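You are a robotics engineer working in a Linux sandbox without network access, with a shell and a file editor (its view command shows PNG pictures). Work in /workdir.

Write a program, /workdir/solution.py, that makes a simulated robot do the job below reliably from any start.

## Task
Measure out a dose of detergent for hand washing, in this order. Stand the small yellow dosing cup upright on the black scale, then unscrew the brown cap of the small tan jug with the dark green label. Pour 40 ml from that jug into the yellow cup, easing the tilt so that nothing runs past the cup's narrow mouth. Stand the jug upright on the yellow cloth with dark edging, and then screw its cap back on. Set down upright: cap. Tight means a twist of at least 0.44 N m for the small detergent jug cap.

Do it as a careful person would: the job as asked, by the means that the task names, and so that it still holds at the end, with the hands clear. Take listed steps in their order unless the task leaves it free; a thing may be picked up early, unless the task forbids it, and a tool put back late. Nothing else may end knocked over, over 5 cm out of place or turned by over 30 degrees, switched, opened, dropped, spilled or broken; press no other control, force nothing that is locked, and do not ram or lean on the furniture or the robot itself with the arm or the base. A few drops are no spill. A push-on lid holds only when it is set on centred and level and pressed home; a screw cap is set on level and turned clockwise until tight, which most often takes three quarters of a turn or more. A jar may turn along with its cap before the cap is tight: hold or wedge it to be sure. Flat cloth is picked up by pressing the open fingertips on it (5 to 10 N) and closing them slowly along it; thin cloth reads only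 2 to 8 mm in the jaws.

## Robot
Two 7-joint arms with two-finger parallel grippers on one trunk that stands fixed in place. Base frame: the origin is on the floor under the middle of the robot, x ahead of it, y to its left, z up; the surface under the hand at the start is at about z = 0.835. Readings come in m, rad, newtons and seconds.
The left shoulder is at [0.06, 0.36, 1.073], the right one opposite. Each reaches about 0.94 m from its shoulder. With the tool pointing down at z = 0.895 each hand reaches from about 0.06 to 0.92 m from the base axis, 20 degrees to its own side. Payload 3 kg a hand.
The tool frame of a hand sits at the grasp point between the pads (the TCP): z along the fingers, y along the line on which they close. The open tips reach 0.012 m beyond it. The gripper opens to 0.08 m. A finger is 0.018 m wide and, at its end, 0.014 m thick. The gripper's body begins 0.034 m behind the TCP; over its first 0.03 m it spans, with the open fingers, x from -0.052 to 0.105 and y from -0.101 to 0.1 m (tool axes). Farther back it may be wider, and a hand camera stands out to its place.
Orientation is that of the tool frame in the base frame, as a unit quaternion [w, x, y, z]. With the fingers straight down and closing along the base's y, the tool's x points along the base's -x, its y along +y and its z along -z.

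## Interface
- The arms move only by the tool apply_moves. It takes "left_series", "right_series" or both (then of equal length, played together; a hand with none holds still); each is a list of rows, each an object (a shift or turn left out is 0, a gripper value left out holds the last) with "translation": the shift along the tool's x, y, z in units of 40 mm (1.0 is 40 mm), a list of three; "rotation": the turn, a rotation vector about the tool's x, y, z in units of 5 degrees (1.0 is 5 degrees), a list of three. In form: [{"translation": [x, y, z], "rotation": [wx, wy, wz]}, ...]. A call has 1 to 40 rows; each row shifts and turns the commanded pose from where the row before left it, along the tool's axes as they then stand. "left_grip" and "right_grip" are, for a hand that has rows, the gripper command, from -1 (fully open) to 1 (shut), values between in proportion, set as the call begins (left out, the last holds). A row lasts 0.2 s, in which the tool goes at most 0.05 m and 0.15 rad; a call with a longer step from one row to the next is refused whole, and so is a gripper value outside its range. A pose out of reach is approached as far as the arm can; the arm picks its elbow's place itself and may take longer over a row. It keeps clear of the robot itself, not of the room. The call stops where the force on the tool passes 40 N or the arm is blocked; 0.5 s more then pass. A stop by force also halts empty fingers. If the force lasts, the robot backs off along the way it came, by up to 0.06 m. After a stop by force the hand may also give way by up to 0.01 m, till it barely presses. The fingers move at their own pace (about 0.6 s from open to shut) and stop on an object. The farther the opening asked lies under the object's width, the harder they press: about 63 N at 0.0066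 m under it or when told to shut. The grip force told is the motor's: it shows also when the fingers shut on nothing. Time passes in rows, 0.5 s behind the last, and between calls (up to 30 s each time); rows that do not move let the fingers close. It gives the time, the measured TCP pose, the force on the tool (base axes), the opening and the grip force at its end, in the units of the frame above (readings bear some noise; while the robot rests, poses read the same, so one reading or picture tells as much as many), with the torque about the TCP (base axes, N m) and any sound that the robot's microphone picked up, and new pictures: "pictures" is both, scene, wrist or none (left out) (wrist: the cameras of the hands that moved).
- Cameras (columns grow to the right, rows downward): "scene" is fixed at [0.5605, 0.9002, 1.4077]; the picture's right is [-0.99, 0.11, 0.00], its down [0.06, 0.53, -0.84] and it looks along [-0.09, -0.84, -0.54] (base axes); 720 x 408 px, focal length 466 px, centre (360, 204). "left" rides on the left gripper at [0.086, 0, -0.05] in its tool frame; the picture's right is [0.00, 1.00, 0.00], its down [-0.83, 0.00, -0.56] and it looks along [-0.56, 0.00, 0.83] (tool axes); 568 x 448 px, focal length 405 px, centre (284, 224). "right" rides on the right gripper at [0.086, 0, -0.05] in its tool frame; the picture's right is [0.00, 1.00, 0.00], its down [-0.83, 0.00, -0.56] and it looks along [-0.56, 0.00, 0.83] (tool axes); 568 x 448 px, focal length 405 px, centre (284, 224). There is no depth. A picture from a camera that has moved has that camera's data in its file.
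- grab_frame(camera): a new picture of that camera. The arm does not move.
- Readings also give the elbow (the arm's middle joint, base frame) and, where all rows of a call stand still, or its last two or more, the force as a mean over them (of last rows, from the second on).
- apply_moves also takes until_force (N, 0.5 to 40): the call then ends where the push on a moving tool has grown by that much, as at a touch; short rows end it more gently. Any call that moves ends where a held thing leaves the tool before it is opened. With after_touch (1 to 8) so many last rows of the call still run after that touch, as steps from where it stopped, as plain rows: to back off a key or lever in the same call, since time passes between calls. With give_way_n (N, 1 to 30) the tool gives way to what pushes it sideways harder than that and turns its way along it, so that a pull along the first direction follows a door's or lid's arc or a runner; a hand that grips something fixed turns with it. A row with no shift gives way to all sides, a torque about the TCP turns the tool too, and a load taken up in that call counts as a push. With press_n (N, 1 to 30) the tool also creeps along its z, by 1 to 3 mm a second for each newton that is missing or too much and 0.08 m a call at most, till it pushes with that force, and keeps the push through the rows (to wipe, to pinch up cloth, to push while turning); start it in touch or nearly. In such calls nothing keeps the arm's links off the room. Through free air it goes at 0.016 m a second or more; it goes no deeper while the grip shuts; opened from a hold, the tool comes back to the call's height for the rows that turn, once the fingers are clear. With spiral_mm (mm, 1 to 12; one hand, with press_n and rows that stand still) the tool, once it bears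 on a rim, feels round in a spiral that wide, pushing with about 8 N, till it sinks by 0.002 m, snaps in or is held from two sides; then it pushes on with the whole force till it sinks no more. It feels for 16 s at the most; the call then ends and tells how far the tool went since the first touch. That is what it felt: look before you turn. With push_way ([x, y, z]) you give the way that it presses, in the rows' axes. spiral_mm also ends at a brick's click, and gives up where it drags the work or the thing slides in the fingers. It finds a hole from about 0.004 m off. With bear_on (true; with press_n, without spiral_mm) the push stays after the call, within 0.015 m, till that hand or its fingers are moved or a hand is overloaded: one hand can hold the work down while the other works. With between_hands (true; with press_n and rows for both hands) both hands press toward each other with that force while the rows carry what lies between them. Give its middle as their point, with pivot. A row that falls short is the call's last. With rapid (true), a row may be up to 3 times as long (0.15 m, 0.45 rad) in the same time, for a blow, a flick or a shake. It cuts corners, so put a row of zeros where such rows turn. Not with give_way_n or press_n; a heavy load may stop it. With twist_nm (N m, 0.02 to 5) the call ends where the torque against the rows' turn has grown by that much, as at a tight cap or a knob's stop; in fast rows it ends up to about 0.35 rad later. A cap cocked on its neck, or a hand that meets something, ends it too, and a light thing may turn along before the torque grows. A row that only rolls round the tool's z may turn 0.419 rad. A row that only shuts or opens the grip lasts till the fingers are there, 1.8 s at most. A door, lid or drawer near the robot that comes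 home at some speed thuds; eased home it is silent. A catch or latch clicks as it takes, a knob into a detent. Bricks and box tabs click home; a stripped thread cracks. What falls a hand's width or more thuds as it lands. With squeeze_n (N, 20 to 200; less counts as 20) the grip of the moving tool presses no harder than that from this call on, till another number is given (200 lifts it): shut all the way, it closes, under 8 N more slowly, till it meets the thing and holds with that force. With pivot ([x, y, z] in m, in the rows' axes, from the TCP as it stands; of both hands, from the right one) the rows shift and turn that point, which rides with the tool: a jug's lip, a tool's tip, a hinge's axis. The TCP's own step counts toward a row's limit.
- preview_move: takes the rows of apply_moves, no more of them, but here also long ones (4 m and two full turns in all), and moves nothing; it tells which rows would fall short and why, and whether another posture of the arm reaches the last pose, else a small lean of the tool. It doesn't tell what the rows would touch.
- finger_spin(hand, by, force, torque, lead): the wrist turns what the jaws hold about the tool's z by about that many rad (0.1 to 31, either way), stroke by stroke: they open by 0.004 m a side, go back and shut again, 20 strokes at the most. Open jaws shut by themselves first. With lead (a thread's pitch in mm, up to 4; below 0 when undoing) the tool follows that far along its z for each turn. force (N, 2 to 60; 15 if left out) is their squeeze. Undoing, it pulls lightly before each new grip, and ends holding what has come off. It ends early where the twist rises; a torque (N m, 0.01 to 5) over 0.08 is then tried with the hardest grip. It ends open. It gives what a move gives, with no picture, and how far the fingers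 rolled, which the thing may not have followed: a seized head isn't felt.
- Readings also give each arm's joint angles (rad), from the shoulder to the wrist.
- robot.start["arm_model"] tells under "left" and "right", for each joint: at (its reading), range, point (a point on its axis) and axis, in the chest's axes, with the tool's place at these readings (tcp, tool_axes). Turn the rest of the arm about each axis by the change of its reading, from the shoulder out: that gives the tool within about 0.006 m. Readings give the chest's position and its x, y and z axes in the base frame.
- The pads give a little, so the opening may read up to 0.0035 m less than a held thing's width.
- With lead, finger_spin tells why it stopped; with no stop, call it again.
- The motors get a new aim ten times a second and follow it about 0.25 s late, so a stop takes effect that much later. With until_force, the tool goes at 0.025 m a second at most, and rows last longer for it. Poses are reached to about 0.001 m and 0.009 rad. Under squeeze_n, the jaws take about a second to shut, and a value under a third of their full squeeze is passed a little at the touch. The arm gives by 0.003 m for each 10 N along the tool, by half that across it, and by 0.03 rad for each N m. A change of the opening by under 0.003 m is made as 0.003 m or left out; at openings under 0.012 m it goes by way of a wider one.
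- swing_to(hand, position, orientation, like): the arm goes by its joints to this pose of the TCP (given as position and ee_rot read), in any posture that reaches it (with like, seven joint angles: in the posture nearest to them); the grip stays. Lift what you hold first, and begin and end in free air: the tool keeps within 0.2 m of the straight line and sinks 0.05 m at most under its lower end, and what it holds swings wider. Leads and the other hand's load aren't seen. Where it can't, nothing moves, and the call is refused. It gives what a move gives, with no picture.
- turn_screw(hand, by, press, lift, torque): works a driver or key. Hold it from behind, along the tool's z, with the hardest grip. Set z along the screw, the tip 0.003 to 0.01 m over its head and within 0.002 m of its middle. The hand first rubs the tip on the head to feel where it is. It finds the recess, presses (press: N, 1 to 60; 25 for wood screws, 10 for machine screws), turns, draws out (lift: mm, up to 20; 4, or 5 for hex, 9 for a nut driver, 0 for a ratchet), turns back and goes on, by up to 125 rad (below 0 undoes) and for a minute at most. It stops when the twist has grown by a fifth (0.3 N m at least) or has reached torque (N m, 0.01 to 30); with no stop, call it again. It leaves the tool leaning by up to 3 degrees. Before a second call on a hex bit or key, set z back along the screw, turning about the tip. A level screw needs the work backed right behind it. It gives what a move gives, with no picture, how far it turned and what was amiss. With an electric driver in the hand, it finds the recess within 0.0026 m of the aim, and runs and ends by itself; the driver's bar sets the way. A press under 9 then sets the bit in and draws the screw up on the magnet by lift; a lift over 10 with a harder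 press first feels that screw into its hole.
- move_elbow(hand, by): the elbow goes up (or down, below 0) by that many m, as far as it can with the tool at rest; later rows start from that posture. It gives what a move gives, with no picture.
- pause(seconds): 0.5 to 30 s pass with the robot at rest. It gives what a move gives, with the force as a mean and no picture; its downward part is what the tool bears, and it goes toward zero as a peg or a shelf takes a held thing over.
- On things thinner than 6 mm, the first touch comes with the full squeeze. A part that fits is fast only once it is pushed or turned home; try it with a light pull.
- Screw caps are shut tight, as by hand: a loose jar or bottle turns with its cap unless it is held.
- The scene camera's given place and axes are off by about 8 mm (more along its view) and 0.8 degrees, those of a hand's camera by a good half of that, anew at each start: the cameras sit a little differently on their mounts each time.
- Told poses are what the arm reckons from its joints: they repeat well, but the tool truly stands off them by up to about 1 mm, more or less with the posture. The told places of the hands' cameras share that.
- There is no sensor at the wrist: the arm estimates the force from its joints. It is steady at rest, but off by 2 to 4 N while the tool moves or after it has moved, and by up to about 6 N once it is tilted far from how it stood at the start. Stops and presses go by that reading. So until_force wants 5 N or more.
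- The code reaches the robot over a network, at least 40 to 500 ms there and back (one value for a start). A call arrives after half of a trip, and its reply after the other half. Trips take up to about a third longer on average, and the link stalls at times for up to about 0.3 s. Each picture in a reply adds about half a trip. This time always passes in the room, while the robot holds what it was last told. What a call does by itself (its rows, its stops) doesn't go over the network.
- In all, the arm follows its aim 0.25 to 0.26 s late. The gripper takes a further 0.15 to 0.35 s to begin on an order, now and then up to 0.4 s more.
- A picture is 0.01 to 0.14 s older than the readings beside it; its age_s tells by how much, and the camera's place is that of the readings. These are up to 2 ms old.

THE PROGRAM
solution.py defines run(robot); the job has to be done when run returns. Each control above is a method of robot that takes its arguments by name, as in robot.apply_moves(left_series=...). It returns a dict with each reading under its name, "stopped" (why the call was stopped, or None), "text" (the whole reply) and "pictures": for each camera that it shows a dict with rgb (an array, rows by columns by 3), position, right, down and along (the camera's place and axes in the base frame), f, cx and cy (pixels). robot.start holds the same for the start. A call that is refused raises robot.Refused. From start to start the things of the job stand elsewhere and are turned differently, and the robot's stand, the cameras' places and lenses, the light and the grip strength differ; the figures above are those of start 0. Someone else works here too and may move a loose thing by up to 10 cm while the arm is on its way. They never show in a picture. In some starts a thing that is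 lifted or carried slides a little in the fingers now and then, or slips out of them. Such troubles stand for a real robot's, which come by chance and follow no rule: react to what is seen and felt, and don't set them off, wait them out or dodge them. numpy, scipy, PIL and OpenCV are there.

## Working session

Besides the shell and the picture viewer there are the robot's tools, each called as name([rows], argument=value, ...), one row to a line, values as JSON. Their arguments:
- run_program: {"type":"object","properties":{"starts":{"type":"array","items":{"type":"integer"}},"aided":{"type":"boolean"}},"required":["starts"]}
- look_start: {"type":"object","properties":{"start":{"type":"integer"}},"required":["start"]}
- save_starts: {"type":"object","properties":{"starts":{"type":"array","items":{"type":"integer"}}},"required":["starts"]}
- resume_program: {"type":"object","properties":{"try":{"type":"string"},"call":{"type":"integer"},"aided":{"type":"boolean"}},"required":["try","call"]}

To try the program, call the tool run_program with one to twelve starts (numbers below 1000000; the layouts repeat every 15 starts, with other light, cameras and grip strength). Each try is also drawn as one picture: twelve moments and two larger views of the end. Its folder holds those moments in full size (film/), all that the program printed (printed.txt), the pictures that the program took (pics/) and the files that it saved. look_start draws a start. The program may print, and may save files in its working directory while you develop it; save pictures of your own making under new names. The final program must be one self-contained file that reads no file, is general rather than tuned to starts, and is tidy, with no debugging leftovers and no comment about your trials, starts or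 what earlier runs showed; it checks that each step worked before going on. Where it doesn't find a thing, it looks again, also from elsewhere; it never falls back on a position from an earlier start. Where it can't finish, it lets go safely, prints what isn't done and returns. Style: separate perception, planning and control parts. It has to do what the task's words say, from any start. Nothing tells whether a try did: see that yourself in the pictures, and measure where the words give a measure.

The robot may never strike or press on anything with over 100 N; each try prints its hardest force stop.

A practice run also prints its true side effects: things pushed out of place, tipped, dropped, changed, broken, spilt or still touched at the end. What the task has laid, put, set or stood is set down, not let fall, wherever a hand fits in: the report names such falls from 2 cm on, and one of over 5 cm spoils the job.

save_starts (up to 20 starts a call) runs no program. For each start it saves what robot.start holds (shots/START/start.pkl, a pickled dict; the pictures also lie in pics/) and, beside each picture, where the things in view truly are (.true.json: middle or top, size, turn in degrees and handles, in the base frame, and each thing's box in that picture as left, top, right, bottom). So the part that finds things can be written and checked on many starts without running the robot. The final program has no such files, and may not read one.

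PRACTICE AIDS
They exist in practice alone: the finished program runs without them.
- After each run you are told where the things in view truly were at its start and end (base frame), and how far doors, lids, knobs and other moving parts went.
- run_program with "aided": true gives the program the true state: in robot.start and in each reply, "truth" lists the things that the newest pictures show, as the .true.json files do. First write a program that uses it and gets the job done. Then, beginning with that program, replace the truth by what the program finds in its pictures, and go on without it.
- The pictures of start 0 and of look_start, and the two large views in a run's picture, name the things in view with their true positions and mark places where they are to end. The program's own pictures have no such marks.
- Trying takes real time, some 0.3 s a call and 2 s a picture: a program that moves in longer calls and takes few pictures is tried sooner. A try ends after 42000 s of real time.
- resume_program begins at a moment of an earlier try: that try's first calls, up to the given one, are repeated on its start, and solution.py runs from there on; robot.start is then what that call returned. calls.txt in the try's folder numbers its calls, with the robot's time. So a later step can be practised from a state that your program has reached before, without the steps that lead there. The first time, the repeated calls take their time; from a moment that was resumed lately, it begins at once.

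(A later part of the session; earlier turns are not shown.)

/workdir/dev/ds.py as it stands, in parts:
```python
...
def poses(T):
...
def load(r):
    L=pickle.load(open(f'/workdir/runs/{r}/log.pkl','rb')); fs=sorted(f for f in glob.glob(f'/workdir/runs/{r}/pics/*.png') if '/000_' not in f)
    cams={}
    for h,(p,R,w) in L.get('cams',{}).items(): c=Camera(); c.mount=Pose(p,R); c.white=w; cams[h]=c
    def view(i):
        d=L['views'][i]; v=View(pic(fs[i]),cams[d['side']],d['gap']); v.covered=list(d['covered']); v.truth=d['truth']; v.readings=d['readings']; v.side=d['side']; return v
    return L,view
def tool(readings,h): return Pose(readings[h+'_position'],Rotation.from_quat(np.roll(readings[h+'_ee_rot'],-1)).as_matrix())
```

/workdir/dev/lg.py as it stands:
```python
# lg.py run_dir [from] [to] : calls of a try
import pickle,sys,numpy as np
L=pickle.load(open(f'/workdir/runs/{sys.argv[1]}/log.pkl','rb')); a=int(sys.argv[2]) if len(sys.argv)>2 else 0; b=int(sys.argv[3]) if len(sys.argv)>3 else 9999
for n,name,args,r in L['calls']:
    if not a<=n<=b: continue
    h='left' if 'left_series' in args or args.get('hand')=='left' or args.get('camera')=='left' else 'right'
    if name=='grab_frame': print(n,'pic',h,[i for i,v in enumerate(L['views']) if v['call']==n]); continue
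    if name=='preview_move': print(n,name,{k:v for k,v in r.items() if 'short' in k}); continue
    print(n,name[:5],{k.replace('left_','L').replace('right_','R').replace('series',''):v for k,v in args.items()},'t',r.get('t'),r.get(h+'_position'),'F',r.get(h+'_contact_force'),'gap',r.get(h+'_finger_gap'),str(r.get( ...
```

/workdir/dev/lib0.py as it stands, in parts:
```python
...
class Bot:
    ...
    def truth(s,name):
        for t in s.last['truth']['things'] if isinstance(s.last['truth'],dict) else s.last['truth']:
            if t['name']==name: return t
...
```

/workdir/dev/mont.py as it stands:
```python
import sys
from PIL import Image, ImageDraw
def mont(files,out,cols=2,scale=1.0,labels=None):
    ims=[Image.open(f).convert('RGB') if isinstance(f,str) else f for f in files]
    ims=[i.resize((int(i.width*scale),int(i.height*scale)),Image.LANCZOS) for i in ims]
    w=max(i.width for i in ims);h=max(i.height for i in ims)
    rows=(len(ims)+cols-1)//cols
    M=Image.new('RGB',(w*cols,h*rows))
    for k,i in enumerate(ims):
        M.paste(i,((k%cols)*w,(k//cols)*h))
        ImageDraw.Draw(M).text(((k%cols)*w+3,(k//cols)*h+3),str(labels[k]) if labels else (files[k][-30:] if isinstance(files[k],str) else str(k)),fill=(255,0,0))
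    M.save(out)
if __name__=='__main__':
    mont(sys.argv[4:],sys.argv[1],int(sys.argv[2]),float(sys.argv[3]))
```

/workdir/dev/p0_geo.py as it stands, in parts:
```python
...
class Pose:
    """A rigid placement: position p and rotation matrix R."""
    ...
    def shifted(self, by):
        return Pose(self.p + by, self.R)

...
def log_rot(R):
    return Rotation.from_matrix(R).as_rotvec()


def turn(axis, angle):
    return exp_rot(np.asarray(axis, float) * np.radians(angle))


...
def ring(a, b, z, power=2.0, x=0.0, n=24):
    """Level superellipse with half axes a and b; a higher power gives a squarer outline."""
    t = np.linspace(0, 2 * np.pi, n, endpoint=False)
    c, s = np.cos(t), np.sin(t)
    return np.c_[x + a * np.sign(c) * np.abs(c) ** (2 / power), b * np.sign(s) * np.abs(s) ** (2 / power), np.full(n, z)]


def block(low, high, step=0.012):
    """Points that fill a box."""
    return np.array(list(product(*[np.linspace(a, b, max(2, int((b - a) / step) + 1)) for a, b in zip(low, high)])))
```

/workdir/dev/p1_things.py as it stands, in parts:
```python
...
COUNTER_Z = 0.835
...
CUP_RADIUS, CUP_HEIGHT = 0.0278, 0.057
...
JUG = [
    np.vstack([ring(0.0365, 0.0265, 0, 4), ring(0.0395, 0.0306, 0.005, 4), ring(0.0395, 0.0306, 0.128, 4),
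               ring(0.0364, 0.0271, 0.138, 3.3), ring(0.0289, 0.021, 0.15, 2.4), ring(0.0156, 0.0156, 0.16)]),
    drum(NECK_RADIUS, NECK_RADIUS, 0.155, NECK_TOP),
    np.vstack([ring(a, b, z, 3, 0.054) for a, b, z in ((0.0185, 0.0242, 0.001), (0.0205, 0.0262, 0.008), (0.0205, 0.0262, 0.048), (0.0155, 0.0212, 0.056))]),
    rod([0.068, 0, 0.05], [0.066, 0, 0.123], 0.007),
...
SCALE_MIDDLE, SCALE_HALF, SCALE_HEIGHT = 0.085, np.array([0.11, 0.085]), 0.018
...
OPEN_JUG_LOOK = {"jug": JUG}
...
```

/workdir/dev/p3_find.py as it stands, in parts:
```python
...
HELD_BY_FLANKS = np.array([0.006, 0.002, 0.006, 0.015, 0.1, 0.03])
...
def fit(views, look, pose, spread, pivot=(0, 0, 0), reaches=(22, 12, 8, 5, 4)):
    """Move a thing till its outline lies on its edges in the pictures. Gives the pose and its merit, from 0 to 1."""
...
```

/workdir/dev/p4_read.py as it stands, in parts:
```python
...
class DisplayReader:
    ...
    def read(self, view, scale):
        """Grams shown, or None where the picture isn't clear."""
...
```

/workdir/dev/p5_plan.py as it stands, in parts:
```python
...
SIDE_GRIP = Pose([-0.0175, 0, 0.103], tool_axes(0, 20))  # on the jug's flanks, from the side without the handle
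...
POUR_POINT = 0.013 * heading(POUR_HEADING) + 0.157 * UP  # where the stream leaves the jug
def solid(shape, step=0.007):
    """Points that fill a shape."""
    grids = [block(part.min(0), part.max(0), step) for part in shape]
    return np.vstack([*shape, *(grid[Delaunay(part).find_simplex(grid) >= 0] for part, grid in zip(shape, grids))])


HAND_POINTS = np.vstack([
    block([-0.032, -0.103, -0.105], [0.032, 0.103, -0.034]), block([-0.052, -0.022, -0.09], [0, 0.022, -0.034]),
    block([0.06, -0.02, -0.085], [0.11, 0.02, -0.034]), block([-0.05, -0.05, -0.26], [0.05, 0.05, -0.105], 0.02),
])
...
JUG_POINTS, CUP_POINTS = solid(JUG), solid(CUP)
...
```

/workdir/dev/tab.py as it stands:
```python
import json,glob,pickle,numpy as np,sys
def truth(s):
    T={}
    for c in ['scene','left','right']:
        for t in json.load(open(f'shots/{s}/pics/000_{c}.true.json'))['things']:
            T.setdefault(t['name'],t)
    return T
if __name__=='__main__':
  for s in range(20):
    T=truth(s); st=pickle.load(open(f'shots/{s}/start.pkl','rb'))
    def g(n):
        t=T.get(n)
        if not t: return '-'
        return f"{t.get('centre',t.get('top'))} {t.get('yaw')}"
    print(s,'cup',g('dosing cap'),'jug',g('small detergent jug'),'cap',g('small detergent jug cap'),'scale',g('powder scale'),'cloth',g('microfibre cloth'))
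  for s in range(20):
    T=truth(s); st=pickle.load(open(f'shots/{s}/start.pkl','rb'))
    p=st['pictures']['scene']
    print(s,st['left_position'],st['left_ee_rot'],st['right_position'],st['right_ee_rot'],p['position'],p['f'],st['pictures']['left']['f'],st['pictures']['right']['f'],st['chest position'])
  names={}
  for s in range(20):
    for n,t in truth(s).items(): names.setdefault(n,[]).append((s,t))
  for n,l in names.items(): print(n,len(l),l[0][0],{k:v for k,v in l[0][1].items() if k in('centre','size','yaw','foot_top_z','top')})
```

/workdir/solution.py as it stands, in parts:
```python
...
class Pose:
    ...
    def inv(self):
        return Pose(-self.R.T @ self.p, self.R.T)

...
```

```bash
cd /workdir/dev; for r in 013_start0 013_start2 014_start1 014_start11; do echo == $r; n=$(python3 lg.py $r | grep -n "left the tool" | head -1 | cut -d: -f1); python3 lg.py $r $((n-4)) $((n+1)) | cut -c1-210; done; cat > ev3.py <<'E'
exec(open('/workdir/dev/ds.py').read())
for r in sys.argv[1:]:
    L,view=load(r); print('==',r)
    ids=[i for i,v in enumerate(L['views']) if 'pour' in v['step'] or 'watch' in v['step'] or 'weigh' in v['step']]
    ev=[e for e in L['events'] if e[1]=='OPEN_JUG_LOOK'][0]; v0=view(ev[2][-1])
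    t=poses(v0.truth)['jug']; inh=tool(v0.readings,'left').inv()@t
    print('grip in jug',inh.inv().p.round(4))
    for i in ids[1::5]:
        v=view(i); P=tool(v.readings,'left'); p,m=fit([v],OPEN_JUG_LOOK,P@inh,HELD_BY_FLANKS,SIDE_GRIP.p); d=(P@inh).inv()@p
        T=v.truth.get('small detergent jug')
        print(i,'tilt %.1f'%(P@inh).lean,'m %.2f'%m,'at grip',((d(SIDE_GRIP.p)-SIDE_GRIP.p)*1e3).round(1),'rot',np.degrees(log_rot(d.R)).round(1),'lip',((p(POUR_POINT)-(P@inh)(POUR_POINT))*1e3).round(1),'true',T and (T['tilt'],((np.array(T['centre'])-(P@inh)([.018,0,.088]))*1e3).round(0), round(T['foot_top_z'][0]-(P@inh)(JUG_POINTS)[:,2].min(),4)))
E
python3 ev3.py 014_start2 014_start3 014_start4
```

```text
== 013_start0
60 apply {'R': 35} t 121.8 [0.4812, 0.1485, 1.0909] F [0.7, -0.6, -0.3] gap 0.0294  
61 pic right [17]
62 apply {'R': 8} t 124.1 [0.4803, -0.002, 1.1009] F [-0.7, 0.2, -2.3] gap 0.0294  
63 apply {'L': 23} t 129.3 [0.5469, 0.4308, 1.0261] F [0.0, -2.8, 0.2] gap 0.0609  
64 apply {'R': 18} t 133.0 [0.4884, 0.1269, 0.9191] F [0.3, -1.2, 0.7] gap 0.0 stopped in row 16 (right hand): the held thing left the tool; the comm thud
65 pic left [18]
== 013_start2
24 pic left [10]
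25 apply {'L': 1} t 33.0 [0.4217, 0.3003, 0.9105] F [-0.4, 0.5, 1.7] gap 0.08  
26 apply {'L': 9, 'until_force': 8} t 35.5 [0.4218, 0.3005, 0.8786] F [-0.1, 1.0, 0.7] gap 0.08  
27 apply {'L': 1, 'Lgrip': 1, 'squeeze_n': 20} t 38.6 [0.4218, 0.3006, 0.8787] F [-0.1, 0.7, 0.7] gap 0.0528  
28 apply {'L': 13} t 41.4 [0.4726, 0.4357, 0.9131] F [-1.7, 0.0, 1.4] gap 0.041 stopped in row 9 (left hand): the held thing left the tool; the comman 
29 pic left [11]
== 014_start1
56 apply {'R': 8, 'until_force': 8} t 80.8 [0.4207, 0.1989, 1.0316] F [0.5, 0.2, 1.1] gap 0.0799  
57 apply {'R': 1, 'Rgrip': 1, 'squeeze_n': 200} t 82.6 [0.4212, 0.1985, 1.0319] F [0.8, 0.4, 1.7] gap 0.0289  
58 finge {'hand': 'right', 'by': -9, 'force': 60, 'torque': 1.5, 'lead': -3} t 108.2 [0.421, 0.1992, 1.0409] F [0.3, -0.7, 0.5] gap 0.0289 it has come off its thread and is still held 
59 apply {'R': 7, 'until_force': 12} t 110.2 [0.4212, 0.1986, 1.0666] F [0.8, 0.0, -0.8] gap 0.0289  
60 apply {'R': 40} t 110.7 [0.4211, 0.1987, 1.0666] F [1.0, -0.3, -0.4] gap 0.0 stopped in row 1 (right hand): the held thing left the tool; the comma 
61 pic left [17]
== 014_start11
37 pic left [13]
38 apply {'L': 1} t 49.4 [0.6981, 0.1021, 1.0573] F [0.9, 0.2, -0.8] gap 0.0799  
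39 apply {'L': 7, 'until_force': 8} t 52.1 [0.6978, 0.1018, 1.0303] F [-0.1, 1.1, -0.9] gap 0.0799  
40 apply {'L': 1, 'Lgrip': 1, 'squeeze_n': 200} t 53.3 [0.6978, 0.1024, 1.0302] F [0.4, 0.4, -1.0] gap 0.0296  
41 apply {'L': 16} t 55.5 [0.5798, 0.1555, 1.065] F [-0.1, 0.2, -1.2] gap 0.0 stopped in row 9 (left hand): the held thing left the tool; the comman 
42 pic left [14]
== 014_start2
grip in jug [-0.0165 -0.0002  0.1033]
19 tilt 40.0 m 0.94 at grip [-2.  -2.9  2. ] rot [0.8 0.5 0.7] lip [-1.4  0.9  3.8] true (39, array([ 0., -1.,  1.]), np.float64(-0.0096))
24 tilt 59.2 m 0.88 at grip [-3.8 -1.5 -1.5] rot [ 0.5 -0.8  0.8] lip [0.7 4.1 2.9] true (58, array([ 1., -1.,  0.]), np.float64(-0.0124))
29 tilt 62.9 m 0.87 at grip [-3.4 -1.5 -1.6] rot [ 0.5 -0.6  0.6] lip [0.2 3.6 2.8] true (62, array([-0., -1.,  0.]), np.float64(-0.0129))
34 tilt 67.1 m 0.87 at grip [-2.8 -1.4 -1.6] rot [ 0.5 -0.3  0.5] lip [-0.1  3.   2.5] true (67, array([ 0., -0., -0.]), np.float64(-0.0134))
39 tilt 70.5 m 0.84 at grip [-2.6 -1.1 -2.2] rot [ 0.4 -0.5  0.5] lip [-0.1  3.3  2.1] true (70, array([-0., -1.,  0.]), np.float64(-0.014))
44 tilt 71.5 m 0.86 at grip [-2.8 -1.2 -1.9] rot [ 0.4 -0.7  0.5] lip [0.4 3.2 2.5] true (71, array([-0., -1.,  0.]), np.float64(-0.0132))
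49 tilt 72.3 m 0.88 at grip [-2.8 -1.3 -2.2] rot [ 0.4 -0.7  0.5] lip [0.1 3.4 2.5] true (72, array([ 0., -0.,  0.]), np.float64(-0.0138))
54 tilt 73.1 m 0.83 at grip [-2.7 -1.1 -2.4] rot [ 0.4 -0.7  0.5] lip [0.1 3.5 2.3] true (72, array([ 0., -1.,  0.]), np.float64(-0.0139))
59 tilt 73.1 m 0.88 at grip [-2.7 -1.1 -2.2] rot [ 0.4 -0.6  0.5] lip [0.1 3.3 2.3] true (72, array([ 0., -1.,  0.]), np.float64(-0.0139))
64 tilt 73.7 m 0.86 at grip [-2.8 -1.2 -2.9] rot [ 0.5 -0.6  0.5] lip [-0.2  3.8  2.3] true (73, array([-0., -1.,  0.]), np.float64(-0.0136))
69 tilt 74.3 m 0.85 at grip [-2.7 -1.3 -2.5] rot [ 0.3 -0.6  0.5] lip [-0.1  3.5  2.4] true (74, array([ 0., -1.,  1.]), np.float64(-0.013))
74 tilt 69.8 m 0.87 at grip [-3.  -1.2 -2.3] rot [ 0.3 -0.5  0.5] lip [0.1 3.7 2.2] true (69, array([ 0., -0.,  0.]), np.float64(-0.0138))
== 014_start3
grip in jug [-0.0144 -0.0009  0.1032]
19 tilt 39.7 m 0.92 at grip [ 0.  -0.6  2.2] rot [0.4 0.8 0.7] lip [-0.1 -1.4  1.6] true (39, array([-0., -0.,  0.]), np.float64(-0.009))
24 tilt 58.6 m 0.86 at grip [-1.2  0.1  0.5] rot [0.6 0.2 0.6] lip [0.7 0.5 1. ] true (58, array([0., 0., 0.]), np.float64(-0.0118))
29 tilt 62.6 m 0.84 at grip [-0.2 -0.3 -0.2] rot [ 0.7 -2.9  0.8] lip [1.8 1.3 2.5] true (60, array([-1., -3.,  0.]), np.float64(-0.0143))
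34 tilt 66.6 m 0.82 at grip [ 0.2 -0.1 -0.1] rot [ 0.7 -2.7  0.6] lip [1.6 0.8 2.2] true (64, array([-0., -2.,  0.]), np.float64(-0.0149))
== 014_start4
grip in jug [-0.0141  0.0002  0.1033]
19 tilt 39.5 m 0.92 at grip [-0.7 -1.2 -0.2] rot [0.5 0.8 0.3] lip [-1.5  0.5  0.5] true (39, array([ 0., -0., -1.]), np.float64(-0.0106))
24 tilt 58.6 m 0.87 at grip [-1.6 -0.2 -2.1] rot [0.5 0.1 0.2] lip [-0.7  2.5  0.1] true (58, array([0., 0., 0.]), np.float64(-0.0128))
29 tilt 62.6 m 0.82 at grip [-1.2 -0.4 -2.6] rot [0.5 0.1 0.1] lip [-1.4  2.6  0. ] true (62, array([ 0., -0., -1.]), np.float64(-0.0137))
34 tilt 65.9 m 0.83 at grip [-0.6 -0.3 -2.6] rot [ 0.5  0.3 -0. ] lip [-1.8  2.1 -0.3] true (65, array([-0., -0., -1.]), np.float64(-0.0136))
39 tilt 39.8 m 0.91 at grip [-0.4 -1.1  0.1] rot [0.5 0.7 0.3] lip [-1.3  0.2  0.6] true (39, array([-0.,  0., -1.]), np.float64(-0.0099))
```

View /workdir/start0/pics/000_scene.png

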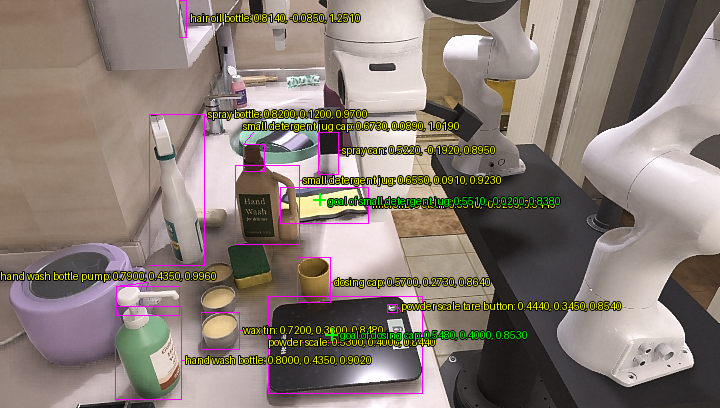

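```bash
cd /workdir/dev; cat > ev4.py <<'E'
exec(open('/workdir/dev/ds.py').read())
rd=DisplayReader()
for r in sys.argv[1:]:
    L,view=load(r); print('==',r)
    ids=[i for i,v in enumerate(L['views']) if 'pour' in v['step'] or 'watch' in v['step'] or 'weigh' in v['step']]
    ev=[e for e in L['events'] if e[1]=='OPEN_JUG_LOOK'][0]; v0=view(ev[2][-1])
    t=poses(v0.truth)['jug']; inh=tool(v0.readings,'left').inv()@t
    T=poses(view(11).truth); cup,scale=T['cup'],T['scale']
    cupt=cKDTree(cup(ring(CUP_RADIUS,CUP_RADIUS,CUP_HEIGHT,n=200))); J=solid(JUG,0.003)
    for i in ids[1::1][6:24:(1 if r[-1] in '34' else 4)]:
        v=view(i); P=tool(v.readings,'left'); p,m=fit([v],OPEN_JUG_LOOK,P@inh,HELD_BY_FLANKS,SIDE_GRIP.p)
        def ds(pts):
            q=scale.inv()(pts); d=np.c_[np.abs(q[:,:2]-[SCALE_MIDDLE,0])-SCALE_HALF,q[:,2]-SCALE_HEIGHT]; d=np.linalg.norm(np.maximum(d,0),axis=1); k=d.argmin(); return round(d[k]*1e3,1),k
        a=ds(p(J)); h=ds(P(HAND_POINTS)); 
        print(i,'tilt %.1f'%p.lean,'cup',round(cupt.query(p(J))[0].min()*1e3,1),'scale',a[0],J[a[1]].round(3),'hand',h[0],HAND_POINTS[h[1]].round(3),'handz',round(P(HAND_POINTS)[:,2].min()-COUNTER_Z,3),rd.read(v,scale),round(float(rd.score),2),v.readings['left_contact_force'])
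E
python3 ev4.py 014_start3 014_start4 014_start2
```

```text
== 014_start3
25 tilt 59.2 cup 21.7 scale 10.8 [0.066 0.022 0.001] hand 60.0 [ 0.032  0.103 -0.034] handz 0.077 16 0.92 [-0.1, 0.0, -3.8]
26 tilt 59.9 cup 20.7 scale 10.5 [0.066 0.022 0.001] hand 58.4 [ 0.032  0.103 -0.034] handz 0.075 16 0.92 [-0.3, 0.9, -3.3]
27 tilt 58.9 cup 19.9 scale 9.4 [0.066 0.022 0.001] hand 58.8 [ 0.032  0.103 -0.034] handz 0.075 16 0.91 [0.0, 0.3, -3.7]
28 tilt 59.6 cup 19.0 scale 9.1 [0.066 0.022 0.001] hand 57.6 [ 0.032  0.103 -0.034] handz 0.074 16 0.91 [0.1, 0.2, -3.2]
29 tilt 60.4 cup 17.9 scale 8.4 [0.066 0.022 0.001] hand 56.1 [ 0.032  0.103 -0.034] handz 0.072 16 0.91 [0.6, 0.0, -2.8]
30 tilt 61.1 cup 17.8 scale 9.2 [0.066 0.022 0.001] hand 55.8 [ 0.032  0.103 -0.034] handz 0.072 16 0.91 [0.7, 0.4, -2.8]
31 tilt 61.9 cup 17.1 scale 8.5 [0.066 0.022 0.001] hand 55.5 [ 0.032  0.103 -0.034] handz 0.071 16 0.91 [0.9, 0.5, -3.3]
32 tilt 62.9 cup 16.5 scale 9.2 [0.066 0.022 0.001] hand 54.5 [ 0.032  0.103 -0.034] handz 0.07 16 0.91 [0.6, 1.1, -2.9]
33 tilt 63.7 cup 15.3 scale 8.7 [0.066 0.022 0.001] hand 54.0 [ 0.032  0.103 -0.034] handz 0.069 16 0.91 [1.1, 0.0, -2.6]
34 tilt 64.5 cup 14.3 scale 8.6 [0.066 0.022 0.001] hand 51.9 [ 0.019  0.103 -0.034] handz 0.067 71 0.9 [0.9, 0.2, -1.4]
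35 tilt 59.4 cup 19.6 scale 9.2 [0.066 0.022 0.001] hand 57.5 [ 0.032  0.103 -0.034] handz 0.074 16 0.92 [0.9, -0.2, -4.5]
36 tilt 59.5 cup 19.6 scale 9.3 [0.066 0.022 0.001] hand 57.5 [ 0.032  0.103 -0.034] handz 0.074 16 0.92 [1.1, 0.0, -4.4]
37 tilt 59.4 cup 19.5 scale 9.2 [0.066 0.022 0.001] hand 57.5 [ 0.032  0.103 -0.034] handz 0.074 16 0.91 [0.8, 0.0, -4.5]
38 tilt 38.1 cup 17.4 scale 12.1 [0.066 0.022 0.001] hand 79.6 [ 0.032  0.103 -0.034] handz 0.094 16 0.93 [0.0, 1.3, -3.2]
== 014_start4
25 tilt 59.2 cup 22.5 scale 9.2 [0.066 0.022 0.001] hand 58.3 [ 0.032  0.103 -0.034] handz 0.075 16 0.93 [0.0, 0.2, -6.3]
26 tilt 60.0 cup 22.1 scale 9.4 [0.066 0.022 0.001] hand 57.9 [ 0.032  0.103 -0.034] handz 0.075 16 0.93 [0.5, -0.4, -6.6]
27 tilt 60.8 cup 21.0 scale 9.2 [0.066 0.022 0.001] hand 56.4 [ 0.032  0.103 -0.034] handz 0.073 16 0.92 [1.0, -0.3, -5.3]
28 tilt 61.5 cup 20.7 scale 9.7 [0.066 0.022 0.001] hand 56.3 [ 0.032  0.103 -0.034] handz 0.072 16 0.93 [1.3, -0.3, -5.0]
29 tilt 62.2 cup 19.6 scale 8.8 [0.066 0.022 0.001] hand 55.1 [ 0.032  0.103 -0.034] handz 0.071 16 0.92 [1.3, 1.1, -4.5]
30 tilt 63.4 cup 19.5 scale 10.1 [0.066 0.022 0.001] hand 55.2 [ 0.032  0.103 -0.034] handz 0.071 16 0.93 [2.1, 0.8, -5.4]
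31 tilt 63.9 cup 18.2 scale 9.2 [0.066 0.022 0.001] hand 54.2 [ 0.032  0.103 -0.034] handz 0.07 16 0.93 [2.0, 1.4, -5.1]
32 tilt 64.8 cup 17.2 scale 9.1 [0.066 0.022 0.001] hand 53.1 [ 0.032  0.103 -0.034] handz 0.068 16 0.93 [2.2, 1.0, -5.6]
33 tilt 65.6 cup 16.5 scale 9.4 [0.066 0.022 0.001] hand 52.7 [ 0.019  0.103 -0.034] handz 0.068 18 0.94 [2.3, 1.1, -6.6]
34 tilt 65.7 cup 16.5 scale 9.6 [0.066 0.022 0.001] hand 52.9 [ 0.019  0.103 -0.034] handz 0.068 16 0.93 [1.9, 1.2, -7.2]
35 tilt 66.0 cup 15.6 scale 8.8 [0.066 0.022 0.001] hand 51.7 [ 0.019  0.103 -0.034] handz 0.067 61 0.92 [2.7, 1.1, -5.6]
36 tilt 61.3 cup 21.0 scale 9.3 [0.066 0.022 0.001] hand 56.7 [ 0.032  0.103 -0.034] handz 0.073 16 0.93 [0.8, 1.2, -7.8]
37 tilt 61.4 cup 21.0 scale 9.4 [0.066 0.022 0.001] hand 56.7 [ 0.032  0.103 -0.034] handz 0.073 16 0.92 [0.9, 1.1, -7.7]
38 tilt 61.4 cup 21.0 scale 9.5 [0.066 0.022 0.001] hand 56.7 [ 0.032  0.103 -0.034] handz 0.073 16 0.92 [0.9, 1.2, -7.8]
39 tilt 39.8 cup 20.8 scale 10.9 [0.066 0.022 0.001] hand 78.7 [ 0.032  0.103 -0.034] handz 0.093 16 0.94 [3.1, -0.4, -6.9]
== 014_start2
25 tilt 58.9 cup 24.5 scale 12.5 [0.066 0.022 0.001] hand 60.9 [ 0.032  0.103 -0.034] handz 0.077 16 0.91 [0.8, 1.5, -5.0]
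29 tilt 62.1 cup 21.2 scale 11.8 [0.066 0.022 0.001] hand 58.4 [ 0.032  0.103 -0.034] handz 0.073 16 0.91 [0.6, 1.6, -4.5]
33 tilt 65.7 cup 18.2 scale 12.7 [0.066 0.022 0.001] hand 55.4 [ 0.019  0.103 -0.034] handz 0.07 16 0.91 [0.6, 0.7, -4.2]
37 tilt 68.7 cup 15.7 scale 14.6 [0.066 0.022 0.001] hand 51.8 [ 0.019  0.103 -0.034] handz 0.066 16 0.91 [-0.2, 0.8, -4.3]
41 tilt 69.8 cup 16.5 scale 16.7 [0.067 0.024 0.008] hand 53.6 [ 0.006  0.103 -0.034] handz 0.068 20 0.92 [0.2, 0.8, -4.5]
```

```bash
cd /workdir/dev; cat > ev5.py <<'E'
exec(open('/workdir/dev/ds.py').read())
from scipy.spatial import ConvexHull
rd=DisplayReader()
H=ConvexHull(np.vstack(JUG)).equations; B=ConvexHull(block([-.0395,-.0306,0],[.0395,.0306,.14],1)).equations; B2=ConvexHull(block([-.0395,-.0306,0],[.075,.0306,.14],1)).equations
for r in sys.argv[1:]:
    L,view=load(r); print('==',r)
    ids=[i for i,v in enumerate(L['views']) if 'pour' in v['step'] or 'watch' in v['step'] or 'weigh' in v['step']]
    ev=[e for e in L['events'] if e[1]=='OPEN_JUG_LOOK'][0]; v0=view(ev[2][-1])
    t=poses(v0.truth)['jug']; inh=tool(v0.readings,'left').inv()@t
    T=poses(view(11).truth); cup,scale=T['cup'],T['scale']
    rim=cup(ring(CUP_RADIUS,CUP_RADIUS,CUP_HEIGHT,n=200)); J=solid(JUG,0.003)
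    for i in ids[1::1][11:28:(1 if r[-2:] in ('t3','t4') else 2)]:
        v=view(i); P=tool(v.readings,'left'); p=P@inh
        tj=v.truth['small detergent jug']
        if r[-2:]=='t3': p=p@Pose(SIDE_GRIP.p)@Pose(R=turn([0,1,0],-3))@Pose(-SIDE_GRIP.p)
        p=p.shifted(np.array(tj['centre'])-p([.018,0,.088]))
        q=p.inv()(rim); d=lambda E:round((q@E[:,:3].T+E[:,3]).max(1).min()*1e3,1)
        dd,k=cKDTree(rim).query(p(J)); low=p(J)[p(J)[:,2].argmin()]
        print(i,'tilt %.1f'%p.lean,'cup',round(dd.min()*1e3,1),J[dd.argmin()].round(3),'hull',d(H),'box',d(B),d(B2),'low',(scale.inv()(low)-[SCALE_MIDDLE,0,SCALE_HEIGHT]).round(4),rd.read(v,scale),v.truth['dosing cap']['centre'])
        if i==ids[1::1][19]: break
E
python3 ev5.py 014_start3 014_start4 014_start2 014_start13
```

```text
== 014_start3
30 tilt 61.7 cup 18.4 [0.033 0.024 0.103] hull 13.5 box 8.2 6.8 low [-0.0876  0.0679  0.0103] 16 [0.596, 0.449, 0.882]
31 tilt 62.5 cup 16.8 [0.033 0.024 0.106] hull 12.2 box 6.9 5.6 low [-0.089   0.0691  0.009 ] 16 [0.596, 0.449, 0.882]
32 tilt 63.3 cup 16.6 [0.033 0.024 0.106] hull 12.1 box 6.8 5.3 low [-0.0899  0.0697  0.0099] 16 [0.596, 0.449, 0.882]
33 tilt 64.1 cup 15.6 [0.033 0.024 0.109] hull 11.3 box 6.0 4.1 low [-0.0902  0.0719  0.0095] 16 [0.596, 0.449, 0.882]
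34 tilt 65.0 cup 14.5 [0.033 0.024 0.109] hull 10.3 box 5.1 3.0 low [-0.0914  0.0724  0.0096] 71 [0.596, 0.449, 0.882]
35 tilt 60.0 cup 19.4 [0.027 0.028 0.1  ] hull 14.3 box 9.2 8.2 low [-0.0862  0.0649  0.0097] 16 [0.596, 0.449, 0.882]
36 tilt 60.0 cup 19.4 [0.027 0.028 0.1  ] hull 14.3 box 9.2 8.2 low [-0.0862  0.0649  0.0097] 16 [0.596, 0.449, 0.882]
37 tilt 60.0 cup 19.4 [0.027 0.028 0.1  ] hull 14.3 box 9.2 8.2 low [-0.0862  0.0649  0.0097] 16 [0.596, 0.449, 0.882]
38 tilt 38.0 cup 17.4 [0.027 0.028 0.06 ] hull 12.8 box 9.5 9.5 low [-0.0574  0.0236  0.0115] 16 [0.596, 0.449, 0.882]
== 014_start4
30 tilt 63.8 cup 18.3 [0.033 0.024 0.109] hull 14.0 box 8.1 7.0 low [-0.0899  0.0762  0.0108] 16 [0.495, 0.45, 0.882]
31 tilt 64.2 cup 16.8 [0.027 0.028 0.109] hull 12.8 box 7.1 5.9 low [-0.091   0.0768  0.0091] 16 [0.495, 0.45, 0.882]
32 tilt 65.1 cup 15.5 [0.033 0.024 0.112] hull 11.7 box 6.0 4.8 low [-0.0919  0.0777  0.0091] 16 [0.495, 0.45, 0.882]
33 tilt 65.8 cup 15.2 [0.033 0.024 0.112] hull 11.5 box 5.7 4.5 low [-0.0924  0.0786  0.0099] 18 [0.495, 0.45, 0.882]
34 tilt 65.9 cup 15.2 [0.033 0.024 0.112] hull 11.4 box 5.6 4.3 low [-0.0923  0.0787  0.0099] 16 [0.495, 0.45, 0.882]
35 tilt 66.3 cup 14.4 [0.033 0.024 0.115] hull 10.8 box 4.9 3.3 low [-0.0926  0.0802  0.0093] 61 [0.495, 0.45, 0.882]
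36 tilt 61.8 cup 19.5 [0.033 0.024 0.106] hull 15.0 box 9.2 8.4 low [-0.0881  0.0731  0.0098] 16 [0.495, 0.45, 0.882]
37 tilt 61.8 cup 19.5 [0.033 0.024 0.106] hull 15.0 box 9.2 8.4 low [-0.0881  0.0731  0.0098] 16 [0.495, 0.45, 0.882]
38 tilt 61.8 cup 19.5 [0.033 0.024 0.106] hull 15.0 box 9.2 8.4 low [-0.0881  0.0731  0.0098] 16 [0.495, 0.45, 0.882]
== 014_start2
30 tilt 63.7 cup 18.6 [0.033 0.024 0.106] hull 14.0 box 8.3 7.1 low [-0.0868  0.0781  0.0117] 16 [0.497, 0.503, 0.882]
32 tilt 65.2 cup 17.2 [0.033 0.024 0.109] hull 12.9 box 7.3 5.9 low [-0.0885  0.0794  0.0124] 16 [0.497, 0.503, 0.882]
34 tilt 67.1 cup 14.4 [0.033 0.024 0.112] hull 10.6 box 4.9 3.2 low [-0.0907  0.0827  0.0113] 16 [0.497, 0.503, 0.882]
36 tilt 68.7 cup 12.9 [0.033 0.024 0.115] hull 9.5 box 3.9 1.5 low [-0.0917  0.0855  0.0121] 16 [0.497, 0.503, 0.882]
38 tilt 70.1 cup 13.5 [0.033 0.024 0.118] hull 10.3 box 4.2 2.2 low [-0.0942  0.0866  0.0148] 17 [0.497, 0.503, 0.882]
== 014_start13
30 tilt 63.9 cup 18.8 [0.033 0.024 0.106] hull 14.0 box 8.2 6.0 low [-0.0817  0.0817  0.0129] 16 [0.549, 0.404, 0.882]
32 tilt 65.4 cup 17.1 [0.033 0.024 0.109] hull 12.8 box 6.9 4.5 low [-0.084   0.0844  0.0126] 16 [0.549, 0.404, 0.882]
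34 tilt 67.1 cup 15.6 [0.033 0.024 0.112] hull 11.4 box 5.6 2.2 low [-0.0843  0.0872  0.0133] 16 [0.549, 0.404, 0.882]
36 tilt 68.6 cup 12.5 [0.033 0.024 0.115] hull 8.8 box 3.2 -0.2 low [-0.0865  0.0888  0.0121] 16 [0.549, 0.404, 0.882]
38 tilt 70.4 cup 13.8 [0.033 0.024 0.115] hull 10.4 box 4.4 1.0 low [-0.0886  0.0908  0.016 ] 16 [0.549, 0.404, 0.882]
```

```bash
cd /workdir; ls runs/014_start2/pics | head -30; python3 dev/mont.py view/a.png 3 0.9 runs/014_start2/pics/000_left.png $(ls runs/014_start2/pics/*_left.png | sed -n '2p;3p;8p') $(ls runs/014_start2/pics/*_right.png | sed -n '9p;40p')
```

```text
000_left.json
000_left.png
000_right.json
000_right.png
000_scene.json
000_scene.png
003_right.json
003_right.png
006_right.json
006_right.png
008_right.json
008_right.png
010_right.json
010_right.png
014_left.json
014_left.png
016_left.json
016_left.png
019_left.json
019_left.png
021_left.json
021_left.png
023_left.json
023_left.png
026_left.json
026_left.png
028_left.json
028_left.png
041_left.json
041_left.png
```

View /workdir/view/a.png

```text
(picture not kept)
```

```bash
cd /workdir/dev
cat kin.py | head -50; sed -n 1,30p w3.py
```

```text
import pickle,numpy as np
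from lib0 import *
st=pickle.load(open('/workdir/shots/0/start.pkl','rb'))
CH=np.array([0,0,1.073])
def rod(a,t):
    K=np.array([[0,-a[2],a[1]],[a[2],0,-a[0]],[-a[1],a[0],0]]); return np.eye(3)+np.sin(t)*K+(1-np.cos(t))*K@K
class Arm:
    def __init__(s,h):
        m=st['arm_model'][h]; s.at=np.array(m['at']); s.rg=np.array(m['range']); s.pt=np.array(m['point'])+CH; s.ax=np.array([unit(a) for a in m['axis']]); s.tcp=np.array(m['tcp'])+CH
        s.R=Rot.from_matrix(np.array(m['tool_axes']).T).as_matrix()
    def fk(s,q):
        R=np.eye(3);t=np.zeros(3);P=[];A=[]
        for i in range(7):
            P.append(R@s.pt[i]+t);A.append(R@s.ax[i])
            r=rod(s.ax[i],q[i]-s.at[i]); t=t+R@(s.pt[i]-r@s.pt[i]); R=R@r
        return R@s.tcp+t,R@s.R,np.array(P),np.array(A)
    def ik(s,p,R,q,it=60,pref=None,k=0.0):
        q=q.copy()
        for i in range(it):
            x,X,P,A=s.fk(q)
            e=np.r_[p-x,0.3*Rot.from_matrix(R@X.T).as_rotvec()]
            J=np.vstack([np.cross(A,x-P).T,0.3*A.T])
            Ji=J.T@np.linalg.inv(J@J.T+1e-4*np.eye(6))
            dq=Ji@e
            if pref is not None and i<it-4: dq+=k*(np.eye(7)-Ji@J)@(pref-q)
            elif np.linalg.norm(e)<1e-4: break
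            q=np.clip(q+dq*min(1,0.3/np.abs(dq).max()),s.rg[:,0],s.rg[:,1])
        return q,np.linalg.norm(e)
    def margin(s,q): return min((q-s.rg[:,0]).min(),(s.rg[:,1]-q).min())
    def family(s,p,R,n=60,seed=0):
        rng=np.random.default_rng(seed);out=[]
        for i in range(n):
            q0=rng.uniform(s.rg[:,0],s.rg[:,1]);q0[0]*=0.5;q0[2]*=0.5
            q,e=s.ik(p,R,q0)
            if e<1e-3: out.append(q)
        return out
from w1 import *
def up(h,P,q):
    for _ in range(8):
        q,e=A[h].ik(P.p,P.R,q,it=25,pref=np.r_[q[0],q[1],0,q[3:]],k=0.3)
    return q,e
L=pickle.load(open(f'/workdir/runs/013_start4/log.pkl','rb')); rep=[c[3] for c in L['calls'] if 'left_joint angles' in c[3]][-1]
ql0,qr=np.array(rep['left_joint angles']),np.array(rep['right_joint angles'])
cases=[]
for sx,sy in((.48,.45),(.48,.5),(.58,.4),(.58,.5),(.48,.4)):
    sc=Pose([sx-.085,sy,COUNTER_Z]); cup=Pose(sc(PAN_AT)); ts=[pouring_tool(t,cup,sc,SIDE_GRIP.inv()) for t in(0,40,60,80,95)]
    qs=[];q=ql0
    for T in ts:
        q,e=up('left',T,q); qs.append(q)
        if sy==.45 or sx==.58 and sy==.4: print(sx,sy,round(e,3),q.round(2),A['left'].fk(q)[2][3].round(2))
    cases.append((sc,cup,ts[1:],qs[1:]))
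out=[]
for az,dip,d,tz in product((45,60,75,90),(45,55,65,75),(.28,.33,.38),(.06,)):
    c=[];es=[];vis=[];occ=[]
    for sc,cup,ts,qs in cases:
        P=camera_at(sc([0.05,0.02,tz]),az,dip,d); q,e=up('right',P,qr); es.append(e); c.append(min(clear(ql,q)[0] for ql in qs))
    C=P@CAMERA_ON_TOOL; v=View(dict(rgb=np.zeros((448,568,3),np.uint8),f=405,cx=284,cy=224,position=C.p,right=C.R[:,0],down=C.R[:,1],along=C.R[:,2]),Camera(),0.08)
    dp=v.project(sc(DISPLAY[0])); ok=v.shows(sc(DISPLAY[0]),25).all()
    m=paint([cv2.convexHull(dp.astype(np.float32))[:,0]],(448,568)); area=m.sum()
    if ok and max(es)<2e-3: out.append((round(min(c),3),az,dip,d,int(area),(P.p-sc.p).round(2).tolist(),round(P(HAND_POINTS)[:,2].min()-COUNTER_Z,2),q.round(1).tolist()))
for o in sorted(out,reverse=True)[:30]: print(o)
```

```bash
cd /workdir/dev; ls ../runs/013_start0 ../runs/014_start2; for r in 014_start2 014_start4; do n=$(python3 lg.py $r | grep -n "finge" | tail -1 | cut -d: -f1); python3 lg.py $r $((n-4)) $((n+1)) | cut -c1-200; grep -E "cap at|spin" ../runs/$r/printed.txt; done; python3 - <<'E'
exec(open('/workdir/dev/ds.py').read())
L,view=load('014_start2')
for i in (75,80,81,82,83): print(i,{k:(v['centre'],v['foot_top_z'],v['tilt']) for k,v in L['views'][i]['truth'].items() if 'jug' in k})
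print(L['views'][75]['truth']['dosing cap'])
n=[c for c in L['calls'] if c[1]=='finger_spin'][-1]; print(n[3])
E
```

```text
../runs/013_start0:
calls.txt
film
film.png
log.pkl
pics
printed.txt
solution.py

../runs/014_start2:
calls.txt
film
film.png
log.pkl
pics
printed.txt
solution.py
210 apply {'R': 2} t 287.7 [0.4732, 0.1, 1.0687] F [0.7, -0.2, 0.7] gap 0.0287  
211 apply {'R': 10, 'until_force': 6} t 289.7 [0.4736, 0.1005, 1.0525] F [0.1, -0.3, 2.3] gap 0.0287 stopped in row 7 (right hand): the force on the tool changed by as muc 
212 apply {'R': 6, 'until_force': 6} t 291.0 [0.474, 0.1008, 1.0521] F [1.4, 0.7, 3.7] gap 0.0287 stopped in row 3 (right hand): the force on the tool changed by as muc 
213 apply {'R': 3, 'press_n': 8} t 292.3 [0.474, 0.1006, 1.0516] F [0.8, 0.3, 6.7] gap 0.0287  
214 finge {'hand': 'right', 'by': 12, 'force': 60, 'torque': 0.6, 'lead': 3} t 331.0 [0.4732, 0.1036, 1.049] F [1.4, -0.1, 0.6] gap 0.0448 the twist at the wrist rose to the torque asked for 
215 apply {'R': 1, 'Rgrip': -1} t 332.3 [0.4731, 0.1036, 1.049] F [1.4, -0.2, 0.7] gap 0.0798  
  call 59 finger_spin 120.8 it has come off its thread and is still held {}
cap at [-0.00077865  0.0004498   0.0131    ]
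  call 214 finger_spin 331.0 the twist at the wrist rose to the torque asked for {}
spin the twist at the wrist rose to the torque asked for 5.411 [-0.0036834   0.00065571  0.01      ]
136 apply {'R': 2} t 209.2 [0.4738, 0.0491, 1.07] F [-1.7, -0.9, -0.5] gap 0.0286  
137 apply {'R': 10, 'until_force': 6} t 211.1 [0.4732, 0.0487, 1.0544] F [-1.5, -1.3, 1.0] gap 0.0286 stopped in row 7 (right hand): the force on the tool changed by as muc 
138 apply {'R': 6, 'until_force': 6} t 212.2 [0.4732, 0.0489, 1.0539] F [-0.1, -1.6, 1.9] gap 0.0286 stopped in row 3 (right hand): the force on the tool changed by as muc 
139 apply {'R': 3, 'press_n': 8} t 213.3 [0.4735, 0.0487, 1.0532] F [-0.2, -1.4, 7.2] gap 0.0286  
140 finge {'hand': 'right', 'by': 12, 'force': 60, 'torque': 0.6, 'lead': 3} t 254.2 [0.4699, 0.0516, 1.0455] F [-0.9, -0.4, -0.6] gap 0.0448 the twist at the wrist rose to the torque asked for 
141 apply {'R': 1, 'Rgrip': -1} t 255.6 [0.4699, 0.0516, 1.0456] F [-0.9, -0.5, -0.6] gap 0.0797  
  call 58 finger_spin 109.6 it has come off its thread and is still held {}
cap at [0.00013548 0.00032992 0.0139    ]
  call 140 finger_spin 254.2 the twist at the wrist rose to the torque asked for {}
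spin the twist at the wrist rose to the torque asked for 5.585 [-0.00353036 -0.00184761  0.0055    ]
75 {'small detergent jug': ([0.457, 0.533, 0.961], [0.856, 1.066], 39), 'small detergent jug cap': ([0.43, 0.229, 0.856], [0.835, 0.877], 0)}
80 {'small detergent jug': ([0.48, 0.083, 0.935], [0.844, 1.026], 3), 'small detergent jug cap': ([0.477, 0.1, 1.129], [1.108, 1.15], 0)}
81 {'small detergent jug': ([0.48, 0.083, 0.935], [0.844, 1.026], 3), 'small detergent jug cap': ([0.477, 0.101, 1.094], [1.073, 1.115], 1)}
82 {'small detergent jug': ([0.48, 0.084, 0.934], [0.844, 1.023], 1), 'small detergent jug cap': ([0.474, 0.104, 1.029], [1.008, 1.051], 1)}
83 {'small detergent jug': ([0.48, 0.084, 0.934], [0.844, 1.023], 1), 'small detergent jug cap': ([0.474, 0.103, 1.029], [1.008, 1.051], 1)}
{'name': 'dosing cap', 'centre': [0.497, 0.503, 0.882], 'size': [0.056, 0.053, 0.057], 'yaw': -3.0, 'tilt': 0, 'foot_top_z': [0.853, 0.91]}
{'stopped': 'the twist at the wrist rose to the torque asked for', 't': 331.0, 'left_position': [0.4702, 0.1124, 0.9499], 'left_ee_rot': [0.475, 0.463, 0.67, -0.334], 'left_contact_force': [2.0, 1.9, 3.1], 'left_mean force': [1.38, 1.75, 3.21], 'left_torque': [0.12, -0.02, -0.24], 'left_finger_gap': 0.0611, 'left_gripper_force': 65.7, 'left_joint angles': [0.099, -0.023, 0.213, 2.67, 2.021, 0.976, -2.663], 'left_elbow': [0.132, 0.335, 1.3912], 'right_position': [0.4732, 0.1036, 1.049], 'right_ee_rot': [-0.003, 0.794, -0.608, 0.003], 'right_contact_force': [1.4, -0.1, 0.6], 'right_mean force': [1.36, 0.4, 0.44], 'right_torque': [0.04, 0.13, 0.09], 'right_finger_gap': 0.0448, 'right_gripper_force': 0.0, 'right_joint angles': [0.389, 0.264, 0.496, 1.819, -0.148, 1.089, -0.894], 'right_elbow': [0.186, -0.2662, 1.359], 'chest position': [-0.0001, 0.0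, 1.0729], 'chest axes': [[1.0, 0.0, 0.0001], [0.0, 1.0, 0.0], [-0.0001, 0.0, 1.0]], 'fingers rolled': 5.411, 'strokes': 4}
```

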